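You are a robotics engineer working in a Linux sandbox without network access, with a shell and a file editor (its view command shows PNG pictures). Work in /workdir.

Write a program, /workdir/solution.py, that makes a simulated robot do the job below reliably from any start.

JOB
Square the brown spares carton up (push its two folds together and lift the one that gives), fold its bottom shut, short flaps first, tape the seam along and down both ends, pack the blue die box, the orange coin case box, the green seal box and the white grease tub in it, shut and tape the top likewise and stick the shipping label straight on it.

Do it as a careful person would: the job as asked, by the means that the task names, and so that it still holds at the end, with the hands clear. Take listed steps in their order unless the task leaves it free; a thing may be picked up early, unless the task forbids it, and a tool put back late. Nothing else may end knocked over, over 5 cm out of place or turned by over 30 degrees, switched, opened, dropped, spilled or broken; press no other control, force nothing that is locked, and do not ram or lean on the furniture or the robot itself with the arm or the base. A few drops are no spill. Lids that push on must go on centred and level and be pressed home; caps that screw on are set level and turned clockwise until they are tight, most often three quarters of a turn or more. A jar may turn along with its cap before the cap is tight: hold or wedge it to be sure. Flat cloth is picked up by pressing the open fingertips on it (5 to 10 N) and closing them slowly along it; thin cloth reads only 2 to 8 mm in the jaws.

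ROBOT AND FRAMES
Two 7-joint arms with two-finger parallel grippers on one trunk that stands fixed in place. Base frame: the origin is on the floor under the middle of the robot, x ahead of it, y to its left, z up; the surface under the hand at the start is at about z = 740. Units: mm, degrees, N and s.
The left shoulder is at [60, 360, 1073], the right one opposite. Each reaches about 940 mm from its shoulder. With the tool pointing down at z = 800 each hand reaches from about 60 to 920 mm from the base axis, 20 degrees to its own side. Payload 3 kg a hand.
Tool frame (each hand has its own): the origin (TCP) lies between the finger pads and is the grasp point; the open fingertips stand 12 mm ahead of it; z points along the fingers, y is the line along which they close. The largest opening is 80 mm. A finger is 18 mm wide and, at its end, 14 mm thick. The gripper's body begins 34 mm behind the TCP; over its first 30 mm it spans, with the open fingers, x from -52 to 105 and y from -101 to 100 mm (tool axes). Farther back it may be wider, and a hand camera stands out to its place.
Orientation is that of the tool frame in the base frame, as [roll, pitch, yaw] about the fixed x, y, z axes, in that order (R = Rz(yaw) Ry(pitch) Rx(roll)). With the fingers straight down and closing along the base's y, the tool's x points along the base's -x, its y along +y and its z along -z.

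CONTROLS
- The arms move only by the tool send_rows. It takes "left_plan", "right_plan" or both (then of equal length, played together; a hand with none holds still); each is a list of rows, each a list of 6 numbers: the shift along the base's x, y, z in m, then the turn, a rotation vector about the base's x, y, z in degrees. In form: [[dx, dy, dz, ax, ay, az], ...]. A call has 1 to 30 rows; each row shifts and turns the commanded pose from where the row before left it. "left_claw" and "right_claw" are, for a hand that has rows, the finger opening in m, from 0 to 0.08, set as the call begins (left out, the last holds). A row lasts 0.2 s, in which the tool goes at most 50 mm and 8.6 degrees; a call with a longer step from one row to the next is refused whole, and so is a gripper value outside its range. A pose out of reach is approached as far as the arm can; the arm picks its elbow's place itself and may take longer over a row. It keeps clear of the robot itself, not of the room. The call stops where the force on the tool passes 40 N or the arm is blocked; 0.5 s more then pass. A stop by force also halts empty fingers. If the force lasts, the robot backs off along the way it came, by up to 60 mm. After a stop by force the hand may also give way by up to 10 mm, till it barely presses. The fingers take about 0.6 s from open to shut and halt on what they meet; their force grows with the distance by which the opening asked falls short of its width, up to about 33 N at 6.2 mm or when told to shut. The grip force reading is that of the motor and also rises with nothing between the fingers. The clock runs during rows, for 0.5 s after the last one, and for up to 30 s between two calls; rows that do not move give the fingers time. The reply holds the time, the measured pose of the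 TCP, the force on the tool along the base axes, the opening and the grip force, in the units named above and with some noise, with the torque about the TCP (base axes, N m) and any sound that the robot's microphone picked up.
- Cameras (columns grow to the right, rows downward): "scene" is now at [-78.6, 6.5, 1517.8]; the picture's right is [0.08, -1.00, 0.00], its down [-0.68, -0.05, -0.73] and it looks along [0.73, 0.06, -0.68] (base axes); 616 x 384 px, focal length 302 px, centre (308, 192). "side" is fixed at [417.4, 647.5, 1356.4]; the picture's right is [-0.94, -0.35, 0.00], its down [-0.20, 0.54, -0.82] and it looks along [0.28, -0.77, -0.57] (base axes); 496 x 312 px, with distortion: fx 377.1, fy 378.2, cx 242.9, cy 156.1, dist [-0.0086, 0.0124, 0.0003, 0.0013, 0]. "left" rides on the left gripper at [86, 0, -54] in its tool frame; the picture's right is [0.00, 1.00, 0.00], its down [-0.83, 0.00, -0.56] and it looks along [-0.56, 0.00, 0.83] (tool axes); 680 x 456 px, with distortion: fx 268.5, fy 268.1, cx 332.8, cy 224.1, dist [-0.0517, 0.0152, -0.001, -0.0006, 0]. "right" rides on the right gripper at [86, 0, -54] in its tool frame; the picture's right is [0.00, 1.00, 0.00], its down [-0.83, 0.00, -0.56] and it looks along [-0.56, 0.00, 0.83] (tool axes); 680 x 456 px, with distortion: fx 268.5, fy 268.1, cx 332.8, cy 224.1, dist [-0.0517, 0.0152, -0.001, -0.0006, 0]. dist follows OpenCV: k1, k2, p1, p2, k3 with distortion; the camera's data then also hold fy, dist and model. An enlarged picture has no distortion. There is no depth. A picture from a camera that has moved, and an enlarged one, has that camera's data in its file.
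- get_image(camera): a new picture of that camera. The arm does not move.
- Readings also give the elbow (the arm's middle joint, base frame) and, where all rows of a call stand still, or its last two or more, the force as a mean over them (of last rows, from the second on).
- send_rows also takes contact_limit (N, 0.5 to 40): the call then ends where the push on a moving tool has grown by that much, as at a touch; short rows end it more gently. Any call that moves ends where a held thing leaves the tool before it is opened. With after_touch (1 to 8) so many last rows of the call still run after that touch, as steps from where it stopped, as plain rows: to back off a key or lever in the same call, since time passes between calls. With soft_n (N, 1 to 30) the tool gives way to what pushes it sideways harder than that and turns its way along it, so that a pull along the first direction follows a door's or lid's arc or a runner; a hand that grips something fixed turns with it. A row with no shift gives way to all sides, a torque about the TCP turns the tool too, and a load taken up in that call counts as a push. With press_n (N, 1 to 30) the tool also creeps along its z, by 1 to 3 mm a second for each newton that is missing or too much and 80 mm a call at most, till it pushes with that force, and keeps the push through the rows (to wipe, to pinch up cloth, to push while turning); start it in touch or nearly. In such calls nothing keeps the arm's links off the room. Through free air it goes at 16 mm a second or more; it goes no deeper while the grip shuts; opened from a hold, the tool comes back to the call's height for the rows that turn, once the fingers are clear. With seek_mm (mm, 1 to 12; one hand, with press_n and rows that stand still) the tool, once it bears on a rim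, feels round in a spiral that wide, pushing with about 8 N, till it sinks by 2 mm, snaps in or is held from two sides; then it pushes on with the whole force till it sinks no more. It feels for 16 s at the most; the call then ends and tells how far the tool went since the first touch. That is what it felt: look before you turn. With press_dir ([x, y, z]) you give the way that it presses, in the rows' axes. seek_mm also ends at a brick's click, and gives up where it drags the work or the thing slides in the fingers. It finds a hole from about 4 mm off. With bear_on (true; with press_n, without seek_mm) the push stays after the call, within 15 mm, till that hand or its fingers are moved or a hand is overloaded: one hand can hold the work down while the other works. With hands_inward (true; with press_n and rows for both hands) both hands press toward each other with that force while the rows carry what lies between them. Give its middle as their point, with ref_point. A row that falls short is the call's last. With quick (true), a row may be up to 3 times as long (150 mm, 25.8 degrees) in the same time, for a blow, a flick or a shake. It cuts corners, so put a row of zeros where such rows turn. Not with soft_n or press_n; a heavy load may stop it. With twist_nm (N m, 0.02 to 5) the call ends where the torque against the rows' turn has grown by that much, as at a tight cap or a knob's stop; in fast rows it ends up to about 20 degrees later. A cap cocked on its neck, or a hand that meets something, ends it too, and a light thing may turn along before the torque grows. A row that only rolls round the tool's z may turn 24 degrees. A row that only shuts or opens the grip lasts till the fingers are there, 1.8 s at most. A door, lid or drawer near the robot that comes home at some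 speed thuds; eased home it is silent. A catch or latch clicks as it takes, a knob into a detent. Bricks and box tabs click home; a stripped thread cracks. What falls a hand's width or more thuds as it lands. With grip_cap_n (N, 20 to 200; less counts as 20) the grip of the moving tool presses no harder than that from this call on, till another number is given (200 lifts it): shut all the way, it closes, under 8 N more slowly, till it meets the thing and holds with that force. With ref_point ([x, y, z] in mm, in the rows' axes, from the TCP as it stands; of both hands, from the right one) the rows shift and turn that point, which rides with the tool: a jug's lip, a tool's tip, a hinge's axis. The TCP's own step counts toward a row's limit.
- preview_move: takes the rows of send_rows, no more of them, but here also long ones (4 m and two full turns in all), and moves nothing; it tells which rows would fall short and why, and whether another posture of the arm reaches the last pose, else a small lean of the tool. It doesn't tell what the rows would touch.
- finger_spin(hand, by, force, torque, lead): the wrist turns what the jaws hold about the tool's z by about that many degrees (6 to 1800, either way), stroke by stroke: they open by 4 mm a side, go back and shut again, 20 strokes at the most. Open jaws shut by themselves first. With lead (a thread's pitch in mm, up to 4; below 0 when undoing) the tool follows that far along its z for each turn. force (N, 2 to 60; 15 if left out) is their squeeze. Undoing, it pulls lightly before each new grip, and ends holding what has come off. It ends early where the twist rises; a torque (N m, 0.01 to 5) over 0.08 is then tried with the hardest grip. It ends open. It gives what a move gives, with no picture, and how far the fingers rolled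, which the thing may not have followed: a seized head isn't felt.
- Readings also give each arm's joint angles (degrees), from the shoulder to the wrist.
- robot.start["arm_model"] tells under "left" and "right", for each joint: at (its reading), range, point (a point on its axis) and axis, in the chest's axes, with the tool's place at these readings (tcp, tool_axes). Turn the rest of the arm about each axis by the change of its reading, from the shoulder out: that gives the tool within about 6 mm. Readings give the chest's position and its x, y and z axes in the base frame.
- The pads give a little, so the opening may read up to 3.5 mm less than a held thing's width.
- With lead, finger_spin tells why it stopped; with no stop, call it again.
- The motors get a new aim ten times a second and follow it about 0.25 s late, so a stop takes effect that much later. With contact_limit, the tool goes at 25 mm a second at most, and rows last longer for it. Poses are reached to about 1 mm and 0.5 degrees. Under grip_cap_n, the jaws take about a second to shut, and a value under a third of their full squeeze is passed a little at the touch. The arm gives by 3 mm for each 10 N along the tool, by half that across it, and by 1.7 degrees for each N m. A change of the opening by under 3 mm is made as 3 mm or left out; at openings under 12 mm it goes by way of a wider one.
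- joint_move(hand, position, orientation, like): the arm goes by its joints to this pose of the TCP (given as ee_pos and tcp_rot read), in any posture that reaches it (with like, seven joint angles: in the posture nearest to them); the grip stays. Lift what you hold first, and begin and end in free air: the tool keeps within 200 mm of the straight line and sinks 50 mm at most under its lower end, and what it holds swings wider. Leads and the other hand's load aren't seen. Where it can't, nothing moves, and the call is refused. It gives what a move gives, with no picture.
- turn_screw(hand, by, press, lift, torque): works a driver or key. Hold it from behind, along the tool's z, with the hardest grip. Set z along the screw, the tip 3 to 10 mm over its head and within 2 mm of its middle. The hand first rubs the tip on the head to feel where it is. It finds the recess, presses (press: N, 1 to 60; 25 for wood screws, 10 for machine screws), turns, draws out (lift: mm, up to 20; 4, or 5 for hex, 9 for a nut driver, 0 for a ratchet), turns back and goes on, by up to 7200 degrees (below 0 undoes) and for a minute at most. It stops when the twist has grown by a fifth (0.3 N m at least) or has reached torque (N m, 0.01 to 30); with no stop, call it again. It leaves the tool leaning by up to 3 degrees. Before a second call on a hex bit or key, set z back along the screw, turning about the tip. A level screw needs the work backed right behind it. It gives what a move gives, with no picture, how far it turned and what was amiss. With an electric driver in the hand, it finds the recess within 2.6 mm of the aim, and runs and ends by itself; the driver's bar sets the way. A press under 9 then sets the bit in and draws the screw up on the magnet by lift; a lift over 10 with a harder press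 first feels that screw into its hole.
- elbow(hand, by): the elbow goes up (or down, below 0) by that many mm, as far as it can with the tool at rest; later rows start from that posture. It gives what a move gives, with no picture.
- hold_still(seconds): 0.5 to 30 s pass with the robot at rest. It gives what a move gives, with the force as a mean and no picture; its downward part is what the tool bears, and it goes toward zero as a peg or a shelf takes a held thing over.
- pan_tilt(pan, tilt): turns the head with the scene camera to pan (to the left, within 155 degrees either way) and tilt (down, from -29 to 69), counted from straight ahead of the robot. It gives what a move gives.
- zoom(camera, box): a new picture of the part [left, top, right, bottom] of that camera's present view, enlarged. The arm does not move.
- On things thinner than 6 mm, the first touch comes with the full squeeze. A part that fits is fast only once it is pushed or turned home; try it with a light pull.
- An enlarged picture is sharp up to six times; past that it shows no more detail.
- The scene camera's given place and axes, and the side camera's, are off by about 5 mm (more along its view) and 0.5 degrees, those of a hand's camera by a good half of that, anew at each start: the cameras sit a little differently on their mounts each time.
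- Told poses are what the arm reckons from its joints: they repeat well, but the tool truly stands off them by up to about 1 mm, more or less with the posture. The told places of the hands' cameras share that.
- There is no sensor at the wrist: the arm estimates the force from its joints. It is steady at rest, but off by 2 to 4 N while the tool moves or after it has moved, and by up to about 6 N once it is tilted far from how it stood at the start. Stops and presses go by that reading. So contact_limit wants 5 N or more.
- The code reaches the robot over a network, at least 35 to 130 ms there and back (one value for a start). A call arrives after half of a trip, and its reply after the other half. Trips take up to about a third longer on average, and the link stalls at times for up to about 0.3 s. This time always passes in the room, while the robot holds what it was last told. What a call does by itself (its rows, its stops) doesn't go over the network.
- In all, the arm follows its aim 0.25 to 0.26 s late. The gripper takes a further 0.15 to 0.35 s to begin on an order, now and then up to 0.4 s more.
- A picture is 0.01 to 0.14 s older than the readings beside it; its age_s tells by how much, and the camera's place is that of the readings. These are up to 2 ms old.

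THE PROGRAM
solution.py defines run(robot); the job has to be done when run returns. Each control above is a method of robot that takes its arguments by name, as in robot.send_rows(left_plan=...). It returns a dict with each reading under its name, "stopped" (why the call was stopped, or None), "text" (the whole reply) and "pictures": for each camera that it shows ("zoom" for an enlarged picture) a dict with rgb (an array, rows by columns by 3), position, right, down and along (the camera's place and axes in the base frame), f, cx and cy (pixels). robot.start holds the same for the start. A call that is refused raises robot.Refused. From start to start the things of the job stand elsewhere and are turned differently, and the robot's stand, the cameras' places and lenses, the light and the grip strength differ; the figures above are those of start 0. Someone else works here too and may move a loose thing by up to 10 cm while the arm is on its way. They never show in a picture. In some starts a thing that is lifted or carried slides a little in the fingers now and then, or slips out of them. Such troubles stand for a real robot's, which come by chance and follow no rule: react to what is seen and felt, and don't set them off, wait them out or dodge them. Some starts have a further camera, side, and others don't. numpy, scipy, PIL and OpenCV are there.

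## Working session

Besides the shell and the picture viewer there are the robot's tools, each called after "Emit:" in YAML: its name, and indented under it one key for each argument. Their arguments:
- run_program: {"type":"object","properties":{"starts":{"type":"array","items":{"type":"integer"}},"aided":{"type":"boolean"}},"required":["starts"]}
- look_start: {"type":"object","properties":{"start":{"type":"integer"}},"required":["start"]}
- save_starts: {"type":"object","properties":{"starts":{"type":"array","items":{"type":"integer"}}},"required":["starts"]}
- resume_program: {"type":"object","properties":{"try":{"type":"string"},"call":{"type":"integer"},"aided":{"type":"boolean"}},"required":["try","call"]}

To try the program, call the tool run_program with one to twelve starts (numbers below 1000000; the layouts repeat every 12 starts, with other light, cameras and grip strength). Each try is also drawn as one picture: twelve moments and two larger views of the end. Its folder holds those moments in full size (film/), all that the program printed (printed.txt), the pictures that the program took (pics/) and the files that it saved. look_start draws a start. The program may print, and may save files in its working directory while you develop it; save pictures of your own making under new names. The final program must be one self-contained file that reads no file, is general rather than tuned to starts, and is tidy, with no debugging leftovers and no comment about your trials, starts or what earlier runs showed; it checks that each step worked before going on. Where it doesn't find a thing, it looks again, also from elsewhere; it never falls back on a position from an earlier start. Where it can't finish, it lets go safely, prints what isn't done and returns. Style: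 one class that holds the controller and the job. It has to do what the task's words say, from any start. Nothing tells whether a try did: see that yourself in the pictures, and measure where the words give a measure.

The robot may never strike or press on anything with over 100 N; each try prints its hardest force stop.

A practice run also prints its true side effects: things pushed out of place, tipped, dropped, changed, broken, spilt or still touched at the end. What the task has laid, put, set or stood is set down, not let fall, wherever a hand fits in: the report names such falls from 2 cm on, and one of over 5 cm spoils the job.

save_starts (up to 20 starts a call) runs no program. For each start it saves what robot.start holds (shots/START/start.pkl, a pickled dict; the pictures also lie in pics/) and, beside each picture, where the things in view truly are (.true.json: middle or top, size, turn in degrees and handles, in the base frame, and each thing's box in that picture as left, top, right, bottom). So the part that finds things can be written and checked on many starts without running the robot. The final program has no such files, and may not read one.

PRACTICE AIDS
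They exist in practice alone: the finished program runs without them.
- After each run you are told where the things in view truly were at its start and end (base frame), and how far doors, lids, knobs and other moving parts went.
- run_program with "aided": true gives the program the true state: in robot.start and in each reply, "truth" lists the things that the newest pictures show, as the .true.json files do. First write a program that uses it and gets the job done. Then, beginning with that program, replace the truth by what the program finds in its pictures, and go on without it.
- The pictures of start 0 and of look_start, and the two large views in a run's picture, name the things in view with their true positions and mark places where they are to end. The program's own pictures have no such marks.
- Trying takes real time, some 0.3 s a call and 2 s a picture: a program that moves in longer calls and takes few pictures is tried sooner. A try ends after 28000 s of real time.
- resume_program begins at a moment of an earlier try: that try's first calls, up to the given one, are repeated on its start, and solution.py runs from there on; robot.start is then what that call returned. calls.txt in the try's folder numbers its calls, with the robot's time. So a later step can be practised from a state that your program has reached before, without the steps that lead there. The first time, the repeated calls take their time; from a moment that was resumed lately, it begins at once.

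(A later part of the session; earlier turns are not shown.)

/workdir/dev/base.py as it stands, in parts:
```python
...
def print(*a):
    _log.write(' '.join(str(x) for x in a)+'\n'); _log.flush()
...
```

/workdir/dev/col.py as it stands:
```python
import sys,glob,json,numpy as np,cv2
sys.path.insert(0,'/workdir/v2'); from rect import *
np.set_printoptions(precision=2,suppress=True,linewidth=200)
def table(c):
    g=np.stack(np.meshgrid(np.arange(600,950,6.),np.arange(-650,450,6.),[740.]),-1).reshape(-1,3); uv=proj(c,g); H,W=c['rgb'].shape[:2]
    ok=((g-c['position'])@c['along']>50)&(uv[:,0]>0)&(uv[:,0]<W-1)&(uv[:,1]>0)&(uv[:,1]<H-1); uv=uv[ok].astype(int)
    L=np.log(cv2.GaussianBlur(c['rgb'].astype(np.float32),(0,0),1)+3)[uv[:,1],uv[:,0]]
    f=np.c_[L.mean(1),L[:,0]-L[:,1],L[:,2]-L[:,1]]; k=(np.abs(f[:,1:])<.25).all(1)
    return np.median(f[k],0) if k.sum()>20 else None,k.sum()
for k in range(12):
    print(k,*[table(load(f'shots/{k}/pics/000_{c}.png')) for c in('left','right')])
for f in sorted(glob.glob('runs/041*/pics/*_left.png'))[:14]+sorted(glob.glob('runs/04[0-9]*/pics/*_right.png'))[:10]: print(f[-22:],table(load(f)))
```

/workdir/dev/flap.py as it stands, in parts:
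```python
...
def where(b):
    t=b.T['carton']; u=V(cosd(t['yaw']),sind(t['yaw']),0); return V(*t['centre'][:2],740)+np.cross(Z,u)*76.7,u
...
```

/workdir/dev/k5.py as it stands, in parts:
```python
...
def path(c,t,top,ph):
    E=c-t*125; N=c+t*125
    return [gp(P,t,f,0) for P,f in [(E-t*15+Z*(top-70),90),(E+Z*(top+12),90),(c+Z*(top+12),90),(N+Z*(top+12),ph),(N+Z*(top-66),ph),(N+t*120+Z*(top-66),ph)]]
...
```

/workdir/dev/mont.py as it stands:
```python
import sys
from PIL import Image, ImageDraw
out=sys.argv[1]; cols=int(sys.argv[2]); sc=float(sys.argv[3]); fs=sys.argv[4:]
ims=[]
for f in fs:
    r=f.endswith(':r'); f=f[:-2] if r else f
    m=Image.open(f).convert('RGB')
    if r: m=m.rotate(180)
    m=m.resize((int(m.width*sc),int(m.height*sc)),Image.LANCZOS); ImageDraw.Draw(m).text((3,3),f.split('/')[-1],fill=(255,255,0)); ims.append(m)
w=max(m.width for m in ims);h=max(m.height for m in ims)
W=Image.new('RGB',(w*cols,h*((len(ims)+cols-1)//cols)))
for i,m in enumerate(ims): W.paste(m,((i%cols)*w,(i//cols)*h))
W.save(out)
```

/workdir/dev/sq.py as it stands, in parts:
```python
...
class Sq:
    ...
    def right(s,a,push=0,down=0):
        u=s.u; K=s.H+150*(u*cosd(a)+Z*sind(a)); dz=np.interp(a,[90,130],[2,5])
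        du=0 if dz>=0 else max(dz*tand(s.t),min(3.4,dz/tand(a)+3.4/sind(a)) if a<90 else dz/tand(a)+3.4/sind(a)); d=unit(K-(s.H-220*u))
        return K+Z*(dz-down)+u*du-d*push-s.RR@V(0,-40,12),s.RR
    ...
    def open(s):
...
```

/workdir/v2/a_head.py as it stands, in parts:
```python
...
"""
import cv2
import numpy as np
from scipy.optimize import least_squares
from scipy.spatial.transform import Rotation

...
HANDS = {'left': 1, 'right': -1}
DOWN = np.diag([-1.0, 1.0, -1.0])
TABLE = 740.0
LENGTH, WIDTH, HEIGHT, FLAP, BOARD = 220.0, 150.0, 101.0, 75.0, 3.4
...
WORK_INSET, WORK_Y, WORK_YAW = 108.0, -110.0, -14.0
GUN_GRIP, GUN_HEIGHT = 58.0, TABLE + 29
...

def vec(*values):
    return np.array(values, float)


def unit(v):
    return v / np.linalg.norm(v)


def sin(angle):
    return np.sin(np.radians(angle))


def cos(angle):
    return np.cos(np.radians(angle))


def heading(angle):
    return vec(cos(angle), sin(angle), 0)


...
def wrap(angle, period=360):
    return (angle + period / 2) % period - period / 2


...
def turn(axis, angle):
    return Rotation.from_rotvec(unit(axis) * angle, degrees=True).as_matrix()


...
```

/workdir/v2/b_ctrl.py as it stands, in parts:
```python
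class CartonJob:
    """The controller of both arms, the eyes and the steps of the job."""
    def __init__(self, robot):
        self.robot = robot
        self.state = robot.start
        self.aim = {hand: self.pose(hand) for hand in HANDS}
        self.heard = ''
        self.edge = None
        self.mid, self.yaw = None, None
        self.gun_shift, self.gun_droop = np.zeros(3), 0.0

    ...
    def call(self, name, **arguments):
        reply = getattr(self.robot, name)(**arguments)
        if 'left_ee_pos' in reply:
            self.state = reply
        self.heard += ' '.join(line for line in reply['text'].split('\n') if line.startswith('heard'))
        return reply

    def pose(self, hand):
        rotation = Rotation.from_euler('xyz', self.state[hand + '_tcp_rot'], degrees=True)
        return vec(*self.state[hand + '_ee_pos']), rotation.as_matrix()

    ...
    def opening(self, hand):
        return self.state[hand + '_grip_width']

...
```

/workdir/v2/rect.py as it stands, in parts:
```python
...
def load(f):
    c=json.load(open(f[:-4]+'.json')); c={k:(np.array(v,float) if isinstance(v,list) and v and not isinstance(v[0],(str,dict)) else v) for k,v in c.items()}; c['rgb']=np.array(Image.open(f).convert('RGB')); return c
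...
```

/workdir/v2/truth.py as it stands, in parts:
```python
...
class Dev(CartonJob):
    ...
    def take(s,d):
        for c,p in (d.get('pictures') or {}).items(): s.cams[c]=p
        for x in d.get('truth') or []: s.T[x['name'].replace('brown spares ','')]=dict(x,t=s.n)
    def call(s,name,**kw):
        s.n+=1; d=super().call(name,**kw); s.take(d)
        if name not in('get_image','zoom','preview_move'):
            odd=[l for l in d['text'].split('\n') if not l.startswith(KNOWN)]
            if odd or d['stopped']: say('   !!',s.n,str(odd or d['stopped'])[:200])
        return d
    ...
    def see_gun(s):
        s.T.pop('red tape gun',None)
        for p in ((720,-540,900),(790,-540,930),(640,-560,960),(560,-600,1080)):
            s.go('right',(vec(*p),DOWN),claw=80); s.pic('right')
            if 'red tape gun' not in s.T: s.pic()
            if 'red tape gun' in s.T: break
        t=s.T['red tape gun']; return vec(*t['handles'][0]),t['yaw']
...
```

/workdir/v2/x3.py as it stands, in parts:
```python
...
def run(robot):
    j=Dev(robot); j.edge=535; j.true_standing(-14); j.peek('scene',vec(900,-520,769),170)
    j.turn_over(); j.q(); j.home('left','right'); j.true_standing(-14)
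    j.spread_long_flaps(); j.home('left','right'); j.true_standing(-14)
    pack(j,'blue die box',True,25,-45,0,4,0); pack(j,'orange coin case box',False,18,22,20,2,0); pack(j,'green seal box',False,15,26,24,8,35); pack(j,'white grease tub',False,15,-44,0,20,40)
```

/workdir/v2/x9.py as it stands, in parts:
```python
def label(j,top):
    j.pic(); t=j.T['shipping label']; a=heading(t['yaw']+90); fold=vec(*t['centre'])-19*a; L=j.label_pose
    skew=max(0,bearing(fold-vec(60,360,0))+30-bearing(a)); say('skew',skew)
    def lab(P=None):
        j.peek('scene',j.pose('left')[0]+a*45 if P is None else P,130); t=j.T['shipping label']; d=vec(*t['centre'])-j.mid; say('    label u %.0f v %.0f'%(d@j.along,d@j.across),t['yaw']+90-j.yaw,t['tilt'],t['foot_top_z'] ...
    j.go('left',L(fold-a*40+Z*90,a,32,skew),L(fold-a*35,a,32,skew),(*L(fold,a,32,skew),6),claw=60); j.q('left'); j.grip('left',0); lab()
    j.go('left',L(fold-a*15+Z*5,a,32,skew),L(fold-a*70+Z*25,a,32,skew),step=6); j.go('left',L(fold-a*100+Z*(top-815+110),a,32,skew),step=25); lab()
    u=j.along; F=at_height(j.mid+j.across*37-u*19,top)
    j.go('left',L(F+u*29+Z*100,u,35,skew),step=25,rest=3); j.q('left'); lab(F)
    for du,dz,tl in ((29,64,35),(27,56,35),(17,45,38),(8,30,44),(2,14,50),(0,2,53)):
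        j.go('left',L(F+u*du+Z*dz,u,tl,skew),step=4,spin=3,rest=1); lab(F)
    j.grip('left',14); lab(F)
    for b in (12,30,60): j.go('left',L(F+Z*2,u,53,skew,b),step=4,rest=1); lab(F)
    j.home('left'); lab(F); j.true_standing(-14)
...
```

View /tmp/m.png

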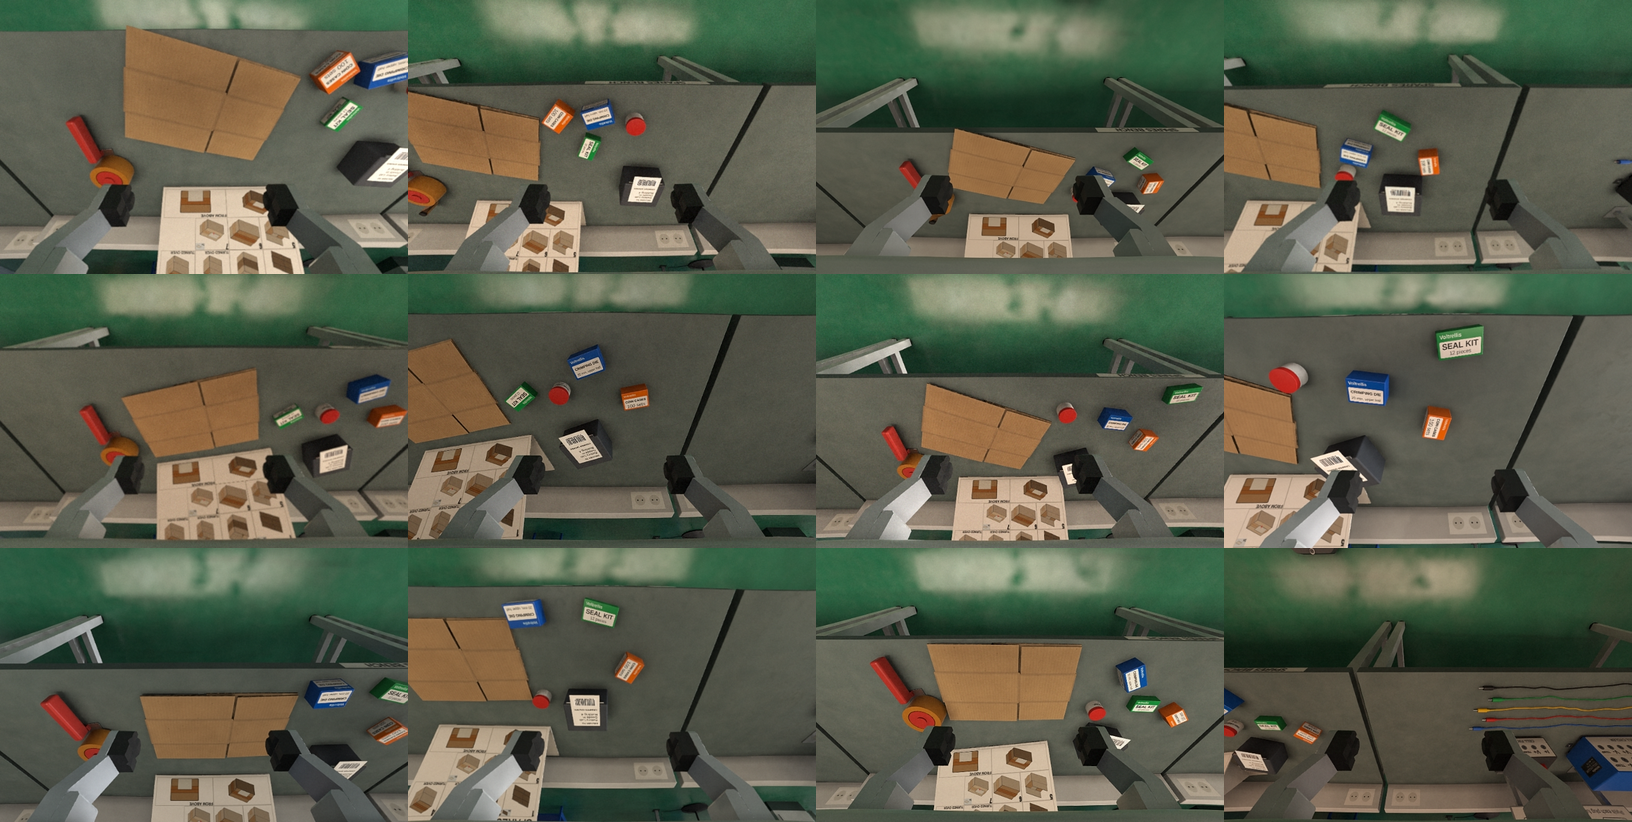

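```bash
cd /workdir; cat > dev/col2.py <<'E'
import sys,glob,json,numpy as np,cv2
sys.path.insert(0,'/workdir/v2'); from rect import *
fs=[f'shots/{k}/pics/000_{c}.png' for k in (0,1,3,5,7,9,10,11) for c in('left','right')]+['runs/050_start0/pics/286_zoom.png','runs/048_start0/pics/248_right.png','runs/041_start0/pics/180_left.png','runs/041_start0/pics/208_left.png','runs/049_start0/pics/257_right.png']
P=np.full((760,900,3),(200,220,255),np.uint8)
px=lambda a,b:(int(400+a*250),int(330-b*250))
for v in np.arange(-1.5,2.1,.25):
    cv2.line(P,px(v,-3),px(v,3),(150,150,150)); cv2.line(P,px(-3,v),px(3,v),(150,150,150)); cv2.putText(P,'%.2f'%v,(px(v,0)[0],12),0,.4,(0,0,0)); cv2.putText(P,'%.2f'%v,(0,px(0,v)[1]),0,.4,(0,0,0))
for f in fs:
    im=cv2.GaussianBlur(load(f)['rgb'].astype(np.float32),(0,0),1); L=np.log(im+6)
    g=np.abs(cv2.Laplacian(L,-1,ksize=5)).max(2); ok=g<1.0
    if 'shots' in f: ok[310:]=False
    F=np.dstack([L[...,0]-L[...,1],L[...,2]-L[...,1],L.mean(2)])[ok]; C=im[ok]
    key=np.round(F*[40,40,10]).astype(int); _,i,n=np.unique(key,axis=0,return_index=True,return_counts=True); i=i[n>=4]
    for j in i: cv2.circle(P,px(*F[j,:2]),2,tuple(map(int,np.clip(C[j]*1.2,0,255))),-1)
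cv2.imwrite('/tmp/m.png',P[...,::-1])
E
python3 dev/col2.py
```

```text
(no output)
```

View /tmp/m.png

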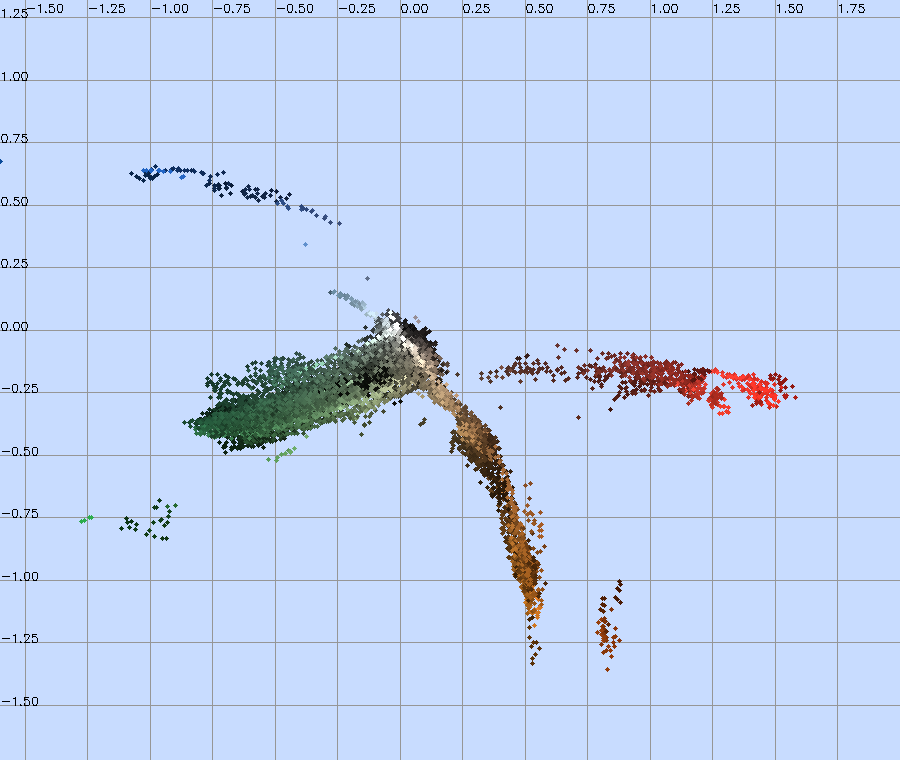

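```bash
cd /workdir/v2; python3 - <<'E'
s=open('a_head.py').read()
s=s.replace('''import cv2
import numpy as np
from scipy.optimize import least_squares
''','''from types import SimpleNamespace

import cv2
import numpy as np
from scipy.optimize import minimize
''')
s=s.replace('''

def vec(*values):''','''LABEL_LENGTH, LABEL_WIDTH, LABEL_HEIGHT = 114.0, 76.0, TABLE + 75

GOODS = {'blue': (70.0, 50.0, 40.0), 'orange': (65.0, 50.0, 35.0), 'green': (75.0, 45.0, 25.0), 'red': (48.0, 48.0, 38.0)}
NAMES = {'blue': 'die box', 'orange': 'coin case box', 'green': 'seal box', 'red': 'grease tub'}


def vec(*values):''',1)
s+='''
'''
open('a_head.py','w').write(s.rstrip()+'\n')
E
cat > a_shapes.py <<'E'


def ramp(value, no, yes):
    """Evidence from -1, where value reaches no, to 1, where it reaches yes."""
    return np.clip(2 * (value - no) / (yes - no) - 1, -1, 1)


def block(xs, ys, zs):
    return np.array([(x, y, z) for x in xs for y in ys for z in zs], float)


def drum(x, y, radius, zs):
    return np.array([(x + radius * cos(a), y + radius * sin(a), z) for a in range(0, 360, 15) for z in zs])


def placed(parts, x, y, yaw):
    """A shape (a list of convex parts, each an array of corners) stood on the table."""
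    rotation = turn(Z, yaw)
    return [part @ rotation.T + (x, y, TABLE) for part in parts]


def project(view, points):
    local = (points - view.origin) @ view.axes
    return local[..., :2] / np.maximum(local[..., 2:], 5) * view.focal + view.centre


def back_project(view, pixel, z):
    ray = view.axes @ np.append((pixel - view.centre) / view.focal, 1)
    return view.origin + ray * (z - view.origin[2]) / min(ray[2], -1e-3)


def silhouette(view, parts):
    mask = np.zeros(view.light.shape, np.uint8)
    for part in parts:
        cv2.fillConvexPoly(mask, cv2.convexHull(np.round(project(view, part) * 16).astype(np.int32)), 1, shift=4)
    return mask


def sample(view, image, points):
    """The image's values at the points, and NaN where the view doesn't show them."""
    columns, rows = np.moveaxis(np.round(project(view, points)).astype(int), -1, 0)
    height, width = image.shape
    inside = (0 <= rows) & (rows < height) & (0 <= columns) & (columns < width)
    rows, columns = rows.clip(0, height - 1), columns.clip(0, width - 1)
    return np.where(inside & view.open[rows, columns], image[rows, columns], np.nan)


def evidence(view, *materials):
    """How much each pixel looks like one of the materials: -1 to 1, and 0 where the fingers hide the room."""
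    red, blue, light = view.red, view.blue, view.light
    tests = {
        'table': lambda: [ramp(np.hypot(red, blue), 0.2, 0.1), ramp(light, 0.6, 0.4), ramp(light, -1.0, -0.7)],
        'card': lambda: [ramp(red - blue, 0.18, 0.42), ramp(red, 0.03, 0.15), ramp(blue, -0.03, -0.15), ramp(red, 0.75, 0.6)],
        'tape': lambda: [ramp(blue, -0.45, -0.62), ramp(red, 0.25, 0.35), ramp(red, 0.75, 0.6)],
        'white': lambda: [ramp(light, 0.35, 0.65), ramp(red - blue, 0.35, 0.2)],
        'blue': lambda: [ramp(blue, 0.25, 0.45), ramp(red, -0.15, -0.35)],
        'green': lambda: [ramp(red, -0.35, -0.6), ramp(blue, -0.25, -0.42)],
        'orange': lambda: [ramp(red, 0.5, 0.66), ramp(blue, -0.3, -0.5)],
        'red': lambda: [ramp(red, 0.45, 0.8), ramp(blue, -0.5, -0.3)],
    }
    return np.max([np.min(tests[material](), axis=0) for material in materials], axis=0) * view.open


def fit(views, maps, shape, start, steps):
    """Varies the arguments of shape till its silhouettes cover the most evidence.

    Returns them, and a grade up to 1 that tells how well the inside differs from the surroundings.
    """
    soft = [cv2.GaussianBlur(image, (0, 0), 1.2) for image in maps]

    def loss(values):
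        parts = shape(*values)
        return -sum(float(image[silhouette(view, parts).view(bool)].sum()) for view, image in zip(views, soft))

    best = vec(*start)
    for scale in (1, 0.25):
        simplex = np.vstack([best, best + np.diag(steps) * scale])
        best = minimize(loss, best, method='Nelder-Mead',
                        options={'initial_simplex': simplex, 'xatol': 0.15, 'fatol': np.inf, 'maxfev': 400}).x
    inside, around = [], []
    for view, image in zip(views, maps):
        mask = silhouette(view, shape(*best))
        near, far = (cv2.dilate(mask, np.ones((size, size), np.uint8)) for size in (5, 11))
        inside += list(image[(mask > 0) & view.open])
        around += list(image[(far > near) & view.open])
    grade = (np.mean(inside) - np.mean(around)) / 2 if min(len(inside), len(around)) > 60 else 0
    return best, grade


def blobs(view, image, z, least):
    """The middles of the patches of evidence that would cover at least so many mm2 at height z, largest first."""
    mask = cv2.morphologyEx((image > 0).astype(np.uint8), cv2.MORPH_CLOSE, np.ones((5, 5), np.uint8))
    _, _, stats, middles = cv2.connectedComponentsWithStats(mask)
    found = []
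    for pixels, middle in zip(stats[1:, cv2.CC_STAT_AREA], middles[1:]):
        point, beside, below = (back_project(view, middle + step, z) for step in ((0, 0), (1, 0), (0, 1)))
        area = pixels * np.linalg.norm(np.cross(beside - point, below - point))
        if area > least and pixels > 25:
            found.append((area, point))
    return [point for _, point in sorted(found, key=lambda patch: -patch[0])]


FLAT = [block((-LENGTH / 2 - 2, LENGTH / 2 + WIDTH + 2), (-HEIGHT / 2 - FLAP, HEIGHT / 2 + FLAP), (2, 9))]
GUN = [block((-60 - GUN_GRIP, 78 - GUN_GRIP), (-11, 11), (14, 44)), drum(131 - GUN_GRIP, 26, 34, (58,))]
LABEL = [block((-LABEL_LENGTH / 2, LABEL_LENGTH / 2), (-LABEL_WIDTH / 2, LABEL_WIDTH / 2), (0,))]


def tube(lean):
    """The opened carton, lying on a long wall."""
    corners = block((-LENGTH / 2 - BOARD, LENGTH / 2 + BOARD), (-HEIGHT / 2 - FLAP, HEIGHT / 2 + FLAP), (0, WIDTH + 2 * BOARD))
    return [corners + corners[:, 2:] * vec(sin(lean), 0, cos(lean) - 1)]


def standing(rim, short, left, right):
    """The standing carton, with its short, left and right upper flaps leaning inward by these angles."""
    length, width, rim = LENGTH / 2 + BOARD, WIDTH / 2 + BOARD, rim - TABLE
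    parts = [block((-length, length), (-width, width), (0, rim))]
    for side, angle in ((1, left), (-1, right)):
        flap = block((2 - LENGTH / 2, LENGTH / 2 - 2), (0, BOARD), (0, FLAP)) @ turn(X, angle).T
        parts.append((flap + (0, WIDTH / 2, rim)) * (1, side, 1))
        flap = block((0, BOARD), (2 - WIDTH / 2, WIDTH / 2 - 2), (0, FLAP)) @ turn(Y, -short).T
        parts.append((flap + (LENGTH / 2, 0, rim - BOARD)) * (side, 1, 1))
    return parts


def body(colour, size):
    """What shows of one of the goods: all of a box, and the lid of the tub."""
    length, width, height = size
    if colour == 'red':
        return [drum(0, 0, width / 2 + 0.5, (height - 9, height))]
    return [block((-length / 2, length / 2), (-width / 2, width / 2), (0, height))]
E
cat > c_eyes.py <<'E'

    # ------------------------------------------------------------------ eyes

    def look(self, hand):
        """A picture of a hand's camera: its place, and its colours as logarithms relative to the table's."""
        picture = self.call('get_image', camera=hand)['pictures'][hand]
        axes = np.column_stack([picture['right'], picture['down'], picture['along']])
        focal, centre = vec(picture['f'], picture.get('fy', picture['f'])), vec(picture['cx'], picture['cy'])
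        lens = np.array([[focal[0], 0, centre[0]], [0, focal[1], centre[1]], [0, 0, 1]])
        rgb = cv2.undistort(np.asarray(picture['rgb'], np.float32), lens, vec(*picture.get('dist', [0] * 5)))
        logs = np.log(cv2.GaussianBlur(rgb, (0, 0), 0.7) + 6)
        tones = logs[..., 0] - logs[..., 1], logs[..., 2] - logs[..., 1], logs.mean(axis=2)
        view = SimpleNamespace(origin=picture['position'] + axes @ self.mount[hand], axes=axes, focal=focal,
                               centre=centre, light=tones[2], hand=self.pose(hand))
        point, rotation = view.hand
        gap = self.opening(hand) / 2
        finger = np.vstack([block((-11, 11), (gap - 1, gap + 16), (12,)), block((-13, 13), (gap + 2, gap + 28), (-34,))])
        parts = [finger, finger * (1, -1, 1), block((-22, 22), (-100, 100), (-33, -40))]
        view.open = silhouette(view, [part @ rotation.T + point for part in parts]) == 0
        grid = block(range(600, 950, 8), range(-650, 450, 8), (TABLE,))
        values = np.column_stack([sample(view, tone, grid) for tone in tones])
        grey = values[np.abs(values[:, :2] - self.table_tone[hand][:2]).max(axis=1) < 0.16]
        if len(grey) > 300:
            self.table_tone[hand] = np.median(grey, axis=0)
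        view.red, view.blue, view.light = (tone - np.float32(base) for tone, base in zip(tones, self.table_tone[hand]))
        return view

    def calibrate(self, hand):
        """Finds how the camera sits on its mount, from the outlines of the black pads of the open fingers."""
        view = self.look(hand)
        point, rotation = view.hand
        slopes = [cv2.Sobel(cv2.GaussianBlur(view.light, (0, 0), 1), -1, *order) / 8 for order in ((1, 0), (0, 1))]
        outline = np.array([(9, 0.5, 9.2), (9, 9.8, 9.2), (9, 9.8, -5.8), (-9, 9.8, -5.8), (-9, 1, -5.8)])
        outline[:, 1] += self.opening(hand) / 2
        expected, found, reach = [], [], 40
        for side in (1, -1):
            corners = project(view, outline * (1, side, 1) @ rotation.T + point)
            votes = 0
            for first, last in zip(corners, corners[1:]):
                outward = side * unit(last - first)[::-1] * (1, -1)
                contrast = np.clip(slopes[0] * outward[0] + slopes[1] * outward[1], -0.12, 0.12).astype(np.float32)
                for pixel in np.linspace(first, last, 14)[1:-1]:
                    votes = votes + cv2.getRectSubPix(contrast, (2 * reach + 1,) * 2, tuple(map(float, pixel)))
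            peak = np.unravel_index(np.argmax(cv2.GaussianBlur(votes, (0, 0), 0.8)), votes.shape)
            expected.append(corners.mean(axis=0) - view.centre)
            found.append(expected[-1] + peak[::-1] - reach)
        depth = (rotation @ outline.mean(axis=0) + point - view.origin) @ view.axes[:, 2]
        true_depth = depth * (expected[0] - expected[1])[0] / (found[0] - found[1])[0]
        aside = (np.mean(expected, axis=0) * depth - np.mean(found, axis=0) * true_depth) / view.focal
        offset = vec(*aside, depth - true_depth)
        if abs((found[0] - found[1])[1]) > 6 or np.abs(offset).max() > 15:
            return False
        self.mount[hand] = self.mount[hand] + offset
        return True

    @staticmethod
    def edge_in(views):
        """Where the table's front edge crosses the work place, or None."""
        xs, ys = np.arange(440, 700.0), np.arange(WORK_Y - 400, WORK_Y + 400, 10.0)
        grid = block(xs, ys, (TABLE,)).reshape(len(xs), len(ys), 3)
        steps = []
        for view in views:
            table = np.nan_to_num(sample(view, evidence(view, 'table'), grid))
            steps.append(cv2.blur(table, (1, 15))[16:] - cv2.blur(table, (1, 15))[:-16])
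        step = np.sum(steps, axis=0)
        lines = [(np.mean(step[np.clip(row + np.round(slope * (ys - WORK_Y)).astype(int), 0, len(step) - 1), range(len(ys))]), row)
                 for row in range(len(step)) for slope in np.linspace(-0.1, 0.1, 21)]
        strength, row = max(lines)
        return xs[row + 8] if strength > 0.6 else None

    def search(self, views, seeds, materials, shapes, yaws, least, within):
        """The best fit of one of the shapes on a patch of the material seeds: (index, x, y, yaw), or None."""
        maps = [cv2.morphologyEx(evidence(view, *materials), cv2.MORPH_CLOSE, np.ones((5, 5), np.uint8)) * view.open
                for view in views]
        middle = np.vstack(shapes[0]).mean(axis=0)
        points = [point for view in views for point in blobs(view, evidence(view, seeds), TABLE + middle[2], least)
                  if within(point)]
        best, result, tried = 0.55, None, []
        for point in points:
            if len(tried) > 3 or any(np.linalg.norm(point - other) < 40 for other in tried):
                continue
            tried.append(point)
            for index, shape in enumerate(shapes):
                starts = [(*(point - turn(Z, yaw) @ middle)[:2], yaw) for yaw in yaws]
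                start = max(starts, key=lambda s: sum(image[silhouette(view, placed(shape, *s)) > 0].sum()
                                                      for view, image in zip(views, maps)))
                values, grade = fit(views, maps, lambda *s: placed(shape, *s), start, (10, 10, 10))
                self.last = grade
                if grade - 0.04 * (index > 0) > best:
                    best, result = grade, (index, *values)
        return result
E
sed -i 's/        self.gun_shift, self.gun_droop = np.zeros(3), 0.0/&\n        self.mount = dict.fromkeys(HANDS, np.zeros(3))\n        self.table_tone = dict.fromkeys(HANDS, vec(0, -0.14, 4.45))/' b_ctrl.py
python3 - <<'E'
s=open('/workdir/v2/b_ctrl.py').read()
if not s.startswith('\n\nclass'): print(repr(s[:30]))
E
cat > /workdir/dev/off.py <<'E'
import sys,glob,json,pickle,time,numpy as np,cv2
src=''.join(open(f).read() for p in 'abcdefg' for f in sorted(glob.glob(f'/workdir/v2/{p}_*.py')))
exec(src)
np.set_printoptions(precision=1,suppress=True,linewidth=200)
class Mock:
    def __init__(s,k):
        s.start=pickle.load(open(f'/workdir/shots/{k}/start.pkl','rb')); s.T={}
        for f in glob.glob(f'/workdir/shots/{k}/pics/*.true.json'):
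            for t in json.load(open(f))['things']: s.T[t['name']]=t
    def get_image(s,camera): return dict(s.start,text='')
def draw(view,shapes,rgb=None):
    im=np.clip(np.exp(np.dstack([view.light+view.red*2/3-view.blue/3,view.light-(view.red+view.blue)/3,view.light+view.blue*2/3-view.red/3]))*95-6,0,255).astype(np.uint8).copy()
    im[~view.open]//=2
    for p in shapes:
        cs,_=cv2.findContours(silhouette(view,p),cv2.RETR_LIST,cv2.CHAIN_APPROX_NONE); cv2.drawContours(im,cs,-1,(255,0,255),1)
    return im
E
cat > /workdir/dev/t1.py <<'E'
exec(open('/workdir/dev/off.py').read())
N={'blue':'blue die box','orange':'orange coin case box','green':'green seal box','red':'white grease tub'}
for k in range(12):
    r=Mock(k); j=CartonJob(r); t0=time.time(); ok=[j.calibrate(h) for h in HANDS]; V=[j.look(h) for h in HANDS]
    o=f"{k} {ok} {j.mount['left']} {j.mount['right']} edge {j.edge_in(V)}"
    def rep(n,res,c,yaw,per):
        return f" | {n} "+('None %.2f'%getattr(j,'last',0) if res is None else f"{res[0] or ''}{np.array([res[1]-c[0],res[2]-c[1],wrap(res[3]-yaw,per)])} {j.last:.2f}")
    t=r.T['brown spares carton']
    for v in V[1:]: o+=rep('flat',j.search([v],'card',['card'],[FLAT],range(-150,-30,10),20000,lambda p:p[0]<950),t['centre'],t['yaw'],360)
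    t=r.T.get('red tape gun')
    if t: o+=rep('gun',j.search(V[1:],'red',['red'],[GUN],range(-60,61,10),1200,lambda p:p[1]<-380 and p[0]<1000),vec(*t['handles'][0])+GUN_GRIP*heading(t['yaw']),t['yaw'],360)
    t=r.T.get('shipping label')
    if t: o+=rep('lab',j.search(V[:1],'white',['white'],[[LABEL[0]+75*Z]],range(-60,61,15),3000,lambda p:p[0]<950 and -100<p[1]<400),t['centre'],t['yaw']+90,180)
    o+='\n     '
    for c in GOODS:
        t=r.T.get(N[c])
        if t: o+=rep(c,j.search(V[:1],c,[c]+['white']*(c!='red'),[body(c,GOODS[c])],range(-90,90,15),500,lambda p:540<p[0]<950 and -250<p[1]<400),t['centre'],t['yaw'],180 if c!='red' else .01)
    print(o,'%.0fs'%(time.time()-t0))
E
cd /workdir; python3 dev/t1.py
```

```text
'class CartonJob:\n    """The co'
0 [True, True] [-1.4 -1.1 -2.1] [0.6 0.7 5.7] edge 547.0 | flat [-0.9 -0.3  0.7] 0.98 | lab [ 0.7  1.6 -0. ] 0.95
      | blue [ 3.9  1.7 -2.3] 0.78 | orange [-1.1  1.   1.2] 0.90 | green [0.5 2.3 4.9] 0.84 | red [-1.5  0.7 -0. ] 0.94 1s
1 [True, True] [2.  2.4 2. ] [ 1.8  3.4 -3.5] edge 588.0 | flat [1.8 2.  0.4] 0.99 | lab [-1.6 -0.5  0.4] 0.95
      | blue [11.7 -6.3 -5.1] 0.65 | orange [-1.8  0.5  0.2] 0.83 | green [-2.2 -0.3  1.1] 0.85 | red None 0.85 1s
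2 [True, True] [ 4.1 -1.1 -5.4] [-3.1 -1.4 -6.1] edge 546.0 | flat [-1.1 -1.7  0.7] 0.99 | lab [ 0.4 -3.2  0.1] 0.97
      | blue [-2.3 -1.4  0.7] 0.95 | orange [-1.6 -3.7 -2.5] 0.83 | green [-1.1 -4.7 -0.7] 0.93 | red [-1.9 -2.9 -0. ] 0.95 1s
3 [True, True] [-1.2 -5.7  6.3] [ 2.5  0.1 -3.5] edge 546.0 | flat [-1.3 -5.2  0.9] 0.98 | lab None 0.98
      | blue [ 2.8 -0.3  0.7] 0.93 | orange [3.7 0.5 2.3] 0.86 | green [ 2.2 -1.1  1.2] 0.80 | red [ 3.1 -1.4 -0. ] 0.96 1s
4 [True, True] [ 0.7 -2.1 -2. ] [-2.2  0.8  2.3] edge 542.0 | flat [-2.5 -1.8  1.4] 0.98 | lab [-4.6 -3.1 -0.5] 0.98
      | blue [-3.7  0.8  3.6] 0.87 | orange [-2.1  1.2  5. ] 0.80 | green [-4.   0.8 -0.2] 0.83 | red [-6.9 -4.  -0. ] 0.91 1sTraceback (most recent call last):
  File "/workdir/dev/t1.py", line 8, in <module>
    t=r.T['brown spares carton']
      ~~~^^^^^^^^^^^^^^^^^^^^^^^
KeyError: 'brown spares carton'
```

```bash
cd /workdir; grep -l "held thing" runs/*/log.txt | while read f; do echo == $f; grep -B3 -A2 "held thing" $f | cut -c1-230 | head -12; done; grep -h "droop" runs/*/log.txt | cut -c1-90 | head -30; grep -il "preview" runs/*/solution.py | head -3; grep -h -i "short\b.*preview\|preview" runs/*/log.txt runs/*/printed.txt | head -5 | cut -c1-400
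```

```text
== runs/038_start0/log.txt
#1 2s home l[ 520  270 1079] w80 r[ 520 -490 1080] F[0 4 1] w80 
   !! 20 ['stopped in row 19 (left hand): the held thing left the tool; the commanded pose is now the measured one']
#20 58s run l[630 283 867] w44 thud
#23 63s home l[ 520  269 1079] w76 
   gun [56.4  0.1 -0.9] [-37.8  17.3  -1.9] droop -0.6 [-1.6  0.  -1.5] 8
   gun [55.9  0.3 -1.5] [-38.2  17.1  -2. ] droop -0.3 [-2.1  0.  -1.8] 14
   gun [55.2  0.4 -1.3] [-37.6  17.2  -1.8] droop -0.3 [-2.8  0.  -1.6] 21
   gun [56.5  0.5 -1.7] [-37.5  17.7  -1.7] droop 0.0 [-1.5  0.  -1.7] 45
   gun [56.7  0.5 -2.2] [-36.3  17.7   2.2] droop 2.7 [-1.2  0.   0.5] 20
   gun [56.2  0.6 -2.4] [-36.6  17.8   1.9] droop 2.7 [-1.7  0.   0.3] 24
   gun [56.2  0.  -2.8] [-36.6  16.9   1.8] droop 2.8 [-1.7  0.   0.1] 30
   gun [ 41.6   4.2 -15.2] [-49.5  12.4   9.8] droop 15.3 [-14.3   0.    0.1] 51
   gun droop 0.8 [-0.7 -0.   0.4] True
   gun droop 0.0 [-2.7  0.   1. ] True
   gun droop 0.2 [ 0.2  0.  17. ] True
   gun droop 0.1 [-1.4  0.   0.5] True
   gun droop 0.5 [-1.2  0.   1.5] True
   gun droop 4.7 [-1.  -0.   0.9] True
runs/038_start0/solution.py
runs/039_start0/solution.py
runs/040_start0/solution.py
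```

```bash
cd /workdir; ls runs/041_start0/pics/*.png | tr '\n' ' ' | sed 's/runs.041_start0.pics.//g'; cd runs/041_start0/pics; rm -f /tmp/m.png; python3 /workdir/dev/mont.py /tmp/m.png 4 0.6 173_left.png 177_zoom.png 187_left.png 191_zoom.png 201_left.png 205_zoom.png 215_left.png 222_left.png
```

```text
152_scene.png 153_zoom.png 161_scene.png 168_scene.png 169_scene.png 173_left.png 177_zoom.png 180_left.png 182_scene.png 183_scene.png 187_left.png 190_zoom.png 194_left.png 196_scene.png 197_scene.png 201_left.png 204_zoom.png 208_left.png 210_scene.png 211_scene.png 215_left.png 218_zoom.png 222_left.png 224_scene.png Traceback (most recent call last):
  File "/workdir/dev/mont.py", line 7, in <module>
    m=Image.open(f).convert('RGB')
      ~~~~~~~~~~^^^
    fp = builtins.open(filename, "rb")
FileNotFoundError: [Errno 2] No such file or directory: '191_zoom.png'
```

```bash
cd /workdir/runs/041_start0/pics; rm -f /tmp/m.png; python3 /workdir/dev/mont.py /tmp/m.png 4 0.6 173_left.png 177_zoom.png 187_left.png 190_zoom.png 201_left.png 204_zoom.png 215_left.png 222_left.png; grep -v "^   carton\|mid \[" ../log.txt | cut -c1-130 | sed -n 12,40p
```

```text
#17 344s pack l[630 449 776] w80 
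#18 345s pack l[630 449 776] w70 
   q left [-43  41  30 115   8  36  65]
#19 351s pack l[ 634 -154  915] w70 
   q left [ 16  50  31  79   0  46 111]
#21 357s pack l[ 634 -154  807] w70 
#22 360s pack l[ 634 -154  779] w70 
     above -3.3999999999999773
#24 361s pack l[ 634 -154  778] w80 
#25 365s pack l[ 634 -154  999] w80 
      blue die box u 0 v -45 z 23 -14.0 0 26
#27 368s home l[ 520  271 1080] w80 
#30 371s pack l[613 238 773] w80 
#31 373s pack l[613 238 773] w50 
   q left [-15  39  24 115   1  38  59]
#32 378s pack l[ 646 -110  914] w50 
   q left [ 16  46  27  81  -2  50 112]
#34 383s pack l[ 646 -110  804] w50 
   !! 35 ["stopped in row 12 (left hand): the force on the tool changed by as much as was asked; the commanded pose now lies on th
#35 386s pack l[ 646 -110  776] w50 
     above -3.599999999999909
#37 388s pack l[ 646 -110  776] w64 
#38 391s pack l[ 646 -110 1000] w64 
      orange coin case box u 1 v 22 z 21 76.0 0 39
#40 394s home l[ 520  270 1080] w64 
#43 398s pack l[624 354 757] F[-2 -1  4] w80 
#44 400s pack l[624 354 757] F[-1  0  4] w44 
   q left [-14  37  12 118  14  31  60]
#45 406s pack l[ 645 -109  915] w44 
```

View /tmp/m.png

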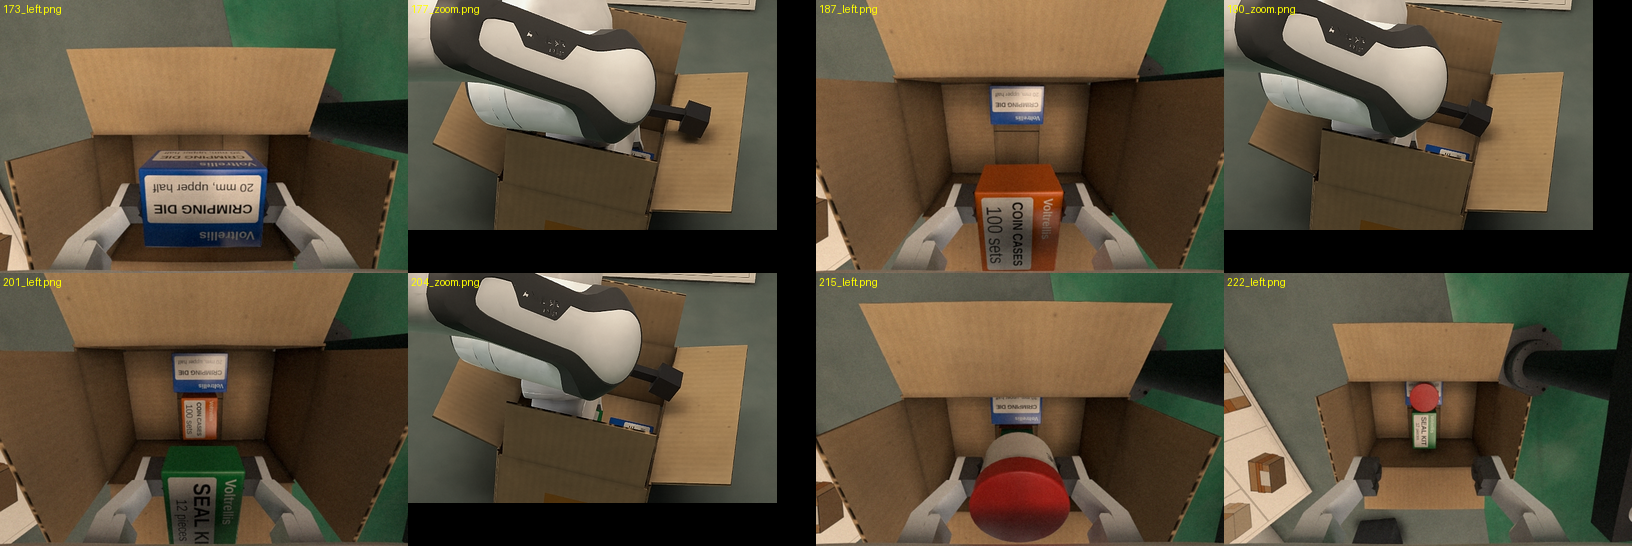

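```bash
cd /workdir; cat >> dev/off.py <<'E'
from PIL import Image
def loadpic(f):
    c=json.load(open(f[:-4]+'.json')); c={k:(np.array(v,float) if isinstance(v,list) and v and not isinstance(v[0],(str,dict)) else v) for k,v in c.items()}; c['rgb']=np.array(Image.open(f).convert('RGB')); return c
CAM=np.column_stack([[0,1,0],[-.8278,0,-.561],[-.561,0,.8278]])
def view_from(j,f,w):
    hand='left' if 'left' in f.split('/')[-1] else 'right'; c=loadpic(f); R=np.column_stack([c['right'],c['down'],c['along']])@CAM.T
    st=dict(j.state,text='',pictures={hand:c}); st[hand+'_ee_pos']=c['position']-R@vec(86,0,-54); st[hand+'_tcp_rot']=Rotation.from_matrix(R).as_euler('xyz',degrees=True); st[hand+'_grip_width']=w
    old=j.robot.get_image; j.robot.get_image=lambda camera:st; v=j.look(hand); j.robot.get_image=old; return v
def sheet(ims,cols,scale=1,out='/tmp/m.png'):
    ims=[cv2.resize(i,None,fx=scale,fy=scale,interpolation=cv2.INTER_AREA) for i in ims]; ims+=[ims[0]*0]*(-len(ims)%cols)
    Image.fromarray(np.vstack([np.hstack(ims[i:i+cols]) for i in range(0,len(ims),cols)])).save(out)
E
cat > dev/t2.py <<'E'
exec(open('/workdir/dev/off.py').read())
r=Mock(0); j=CartonJob(r); [j.calibrate(h) for h in HANDS]
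D=[('047_start0/pics/255',0,-2.7,1),('049_start0/pics/257',.2,.2,17),('050_start0/pics/258',.1,-1.4,.5),('050_start0/pics/277',.5,-1.2,1.5),(glob.glob('runs/051*/pics/*right.png')[0][5:-13]+sorted(glob.glob('runs/051*/pics/*right.png'))[-1][-13:-10],4.7,-1,.9)]
V=[view_from(j,f'runs/{d[0]}_right.png',22) for d in D]
def inhand(v,parts,droop,x,z):
    p,R=v.hand; M=R@turn(Y,droop)@DOWN; return [(q-29*Z)@M.T+p+R@vec(x,0,z) for q in parts]
def G(top,half,front,rear,ha,hb,hr,hz): return [block((rear-58,front-58),(-half,half),(58-top,top)),drum(ha-58,hb,hr,(hz,))]
M=[evidence(v,'red') for v in V]
TV=[];TP=[]
for k in (0,2,3,4,6,7,8,9,10,11):
    r2=Mock(k); t=r2.T.get('red tape gun')
    if t: j2=CartonJob(r2); j2.calibrate('right'); TV.append(j2.look('right')); TP.append(t)
def loss(g):
    P=G(*g); s=0
    for v,m,d in zip(V,M,D): s-=m[silhouette(v,inhand(v,P,*d[1:]))>0].sum()
    return s
g0=vec(44,11,78,-60,131,26,34,58)
res=minimize(loss,g0,method='Nelder-Mead',options=dict(initial_simplex=np.vstack([g0,g0+np.eye(8)*3]),maxfev=1500)); print(res.x,res.fun,loss(g0))
ims=[draw(v,[inhand(v,G(*res.x),*d[1:])]) for v,d in zip(V,D)]
v=view_from(j,'runs/050_start0/pics/253_right.png',80); res2=j.search([v],'red',['red'],[GUN],range(-60,61,10),1200,lambda p:p[1]<-380); print(res2,j.last); ims.append(draw(v,[placed(GUN,*res2[1:])]))
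sheet(ims,3,.75)
E
python3 dev/t2.py
```

```text
[ 45.2   9.6  67.6 -58.8 131.8  27.5  37.2  64. ] -234593.546875 -212274.81
(0, np.float64(836.3576141363098), np.float64(-535.8289977855463), np.float64(3.978395523144065)) 0.8708689
```

View /tmp/m.png

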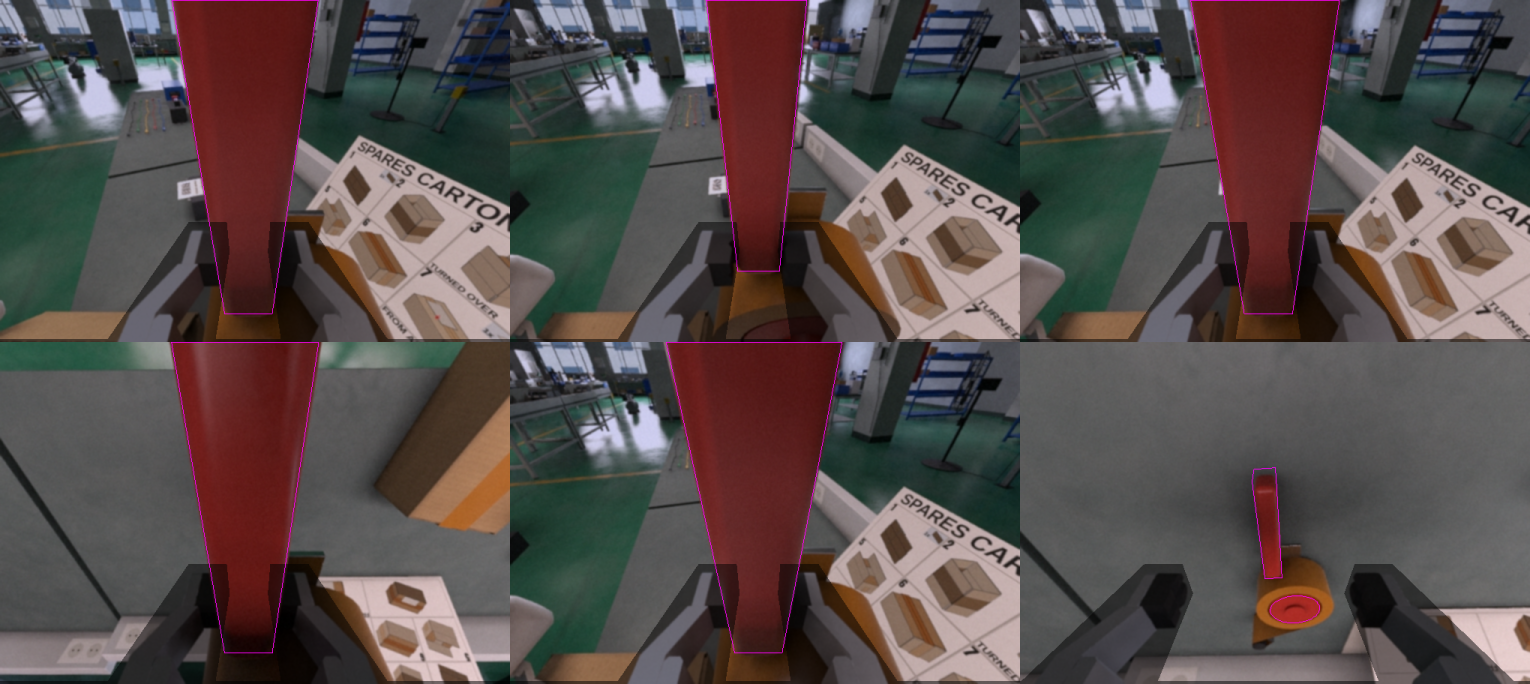

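```bash
cd /workdir/v2; python3 - <<'E'
s=open('a_shapes.py').read()
s=s.replace("GUN = [block((-60 - GUN_GRIP, 78 - GUN_GRIP), (-11, 11), (14, 44)), drum(131 - GUN_GRIP, 26, 34, (58,))]",
"GUN = [block((-60 - GUN_GRIP, 68 - GUN_GRIP), (-9.6, 9.6), (13, 45.2)), drum(131 - GUN_GRIP, 26.5, 36, (58,))]")
s=s.replace("LABEL_WIDTH / 2), (0,))]","LABEL_WIDTH / 2), (LABEL_HEIGHT - TABLE,))]")
open('a_shapes.py','w').write(s)
E
cd /workdir; cat > dev/t2.py <<'E'
exec(open('/workdir/dev/off.py').read())
r=Mock(0); j=CartonJob(r); [j.calibrate(h) for h in HANDS]
D=[('047_start0/pics/255',0,-2.7,1),('049_start0/pics/257',.2,.2,17),('050_start0/pics/258',.1,-1.4,.5),('050_start0/pics/277',.5,-1.2,1.5),(glob.glob('runs/051*/pics/*right.png')[0][5:-13]+sorted(glob.glob('runs/051*/pics/*right.png'))[-1][-13:-10],4.7,-1,.9)]
def inhand(v,parts,droop,x,z):
    p,R=v.hand; M=R@turn(Y,droop)@DOWN; return [(q-29*Z)@M.T+p+R@vec(x,0,z) for q in parts]
for d in D:
    v=view_from(j,f'runs/{d[0]}_right.png',22); print(d[1:],fit([v],[evidence(v,'red')],lambda *a:inhand(v,GUN,*a),(0,0,0),(4,5,5)))
for f in ('050_start0/pics/253','047_start0/pics/246'):
    v=view_from(j,f'runs/{f}_right.png',80); print(np.array(j.search([v],'red',['red'],[GUN],range(-60,61,10),1200,lambda p:p[1]<-380)),j.last)
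for k in range(12):
    r=Mock(k); t=r.T.get('red tape gun')
    if t:
        j=CartonJob(r); j.calibrate('right'); res=j.search([j.look('right')],'red',['red'],[GUN],range(-60,61,10),1200,lambda p:p[1]<-380 and p[0]<1000); c=vec(*t['handles'][0])+58*heading(t['yaw'])
        print(k,c,t['yaw'],res and np.array(res[1:])-(c[0],c[1],t['yaw']),j.last)
E
python3 dev/t2.py
```

```text
(0, -2.7, 1) (array([ 0.6, -5.4,  2. ]), np.float32(0.97166973))
(0.2, 0.2, 17) (array([ 0.2,  0.5, 17. ]), np.float32(0.92582554))
(0.1, -1.4, 0.5) (array([  2.5, -11.1,   4.1]), np.float32(0.9733379))
(0.5, -1.2, 1.5) (array([  2.1, -11.1,   3.5]), np.float32(0.9436848))
(4.7, -1, 0.9) (array([ 7. , -3.9,  5. ]), np.float32(0.94557965))
[   0.   839.  -535.4    4.1] 0.90105003
[   0.   839.4 -535.5    4. ] 0.8974817
10 [ 727.5 -621.   769. ] 17.0 [-1.2  2.6  1.5] 0.8927181
```

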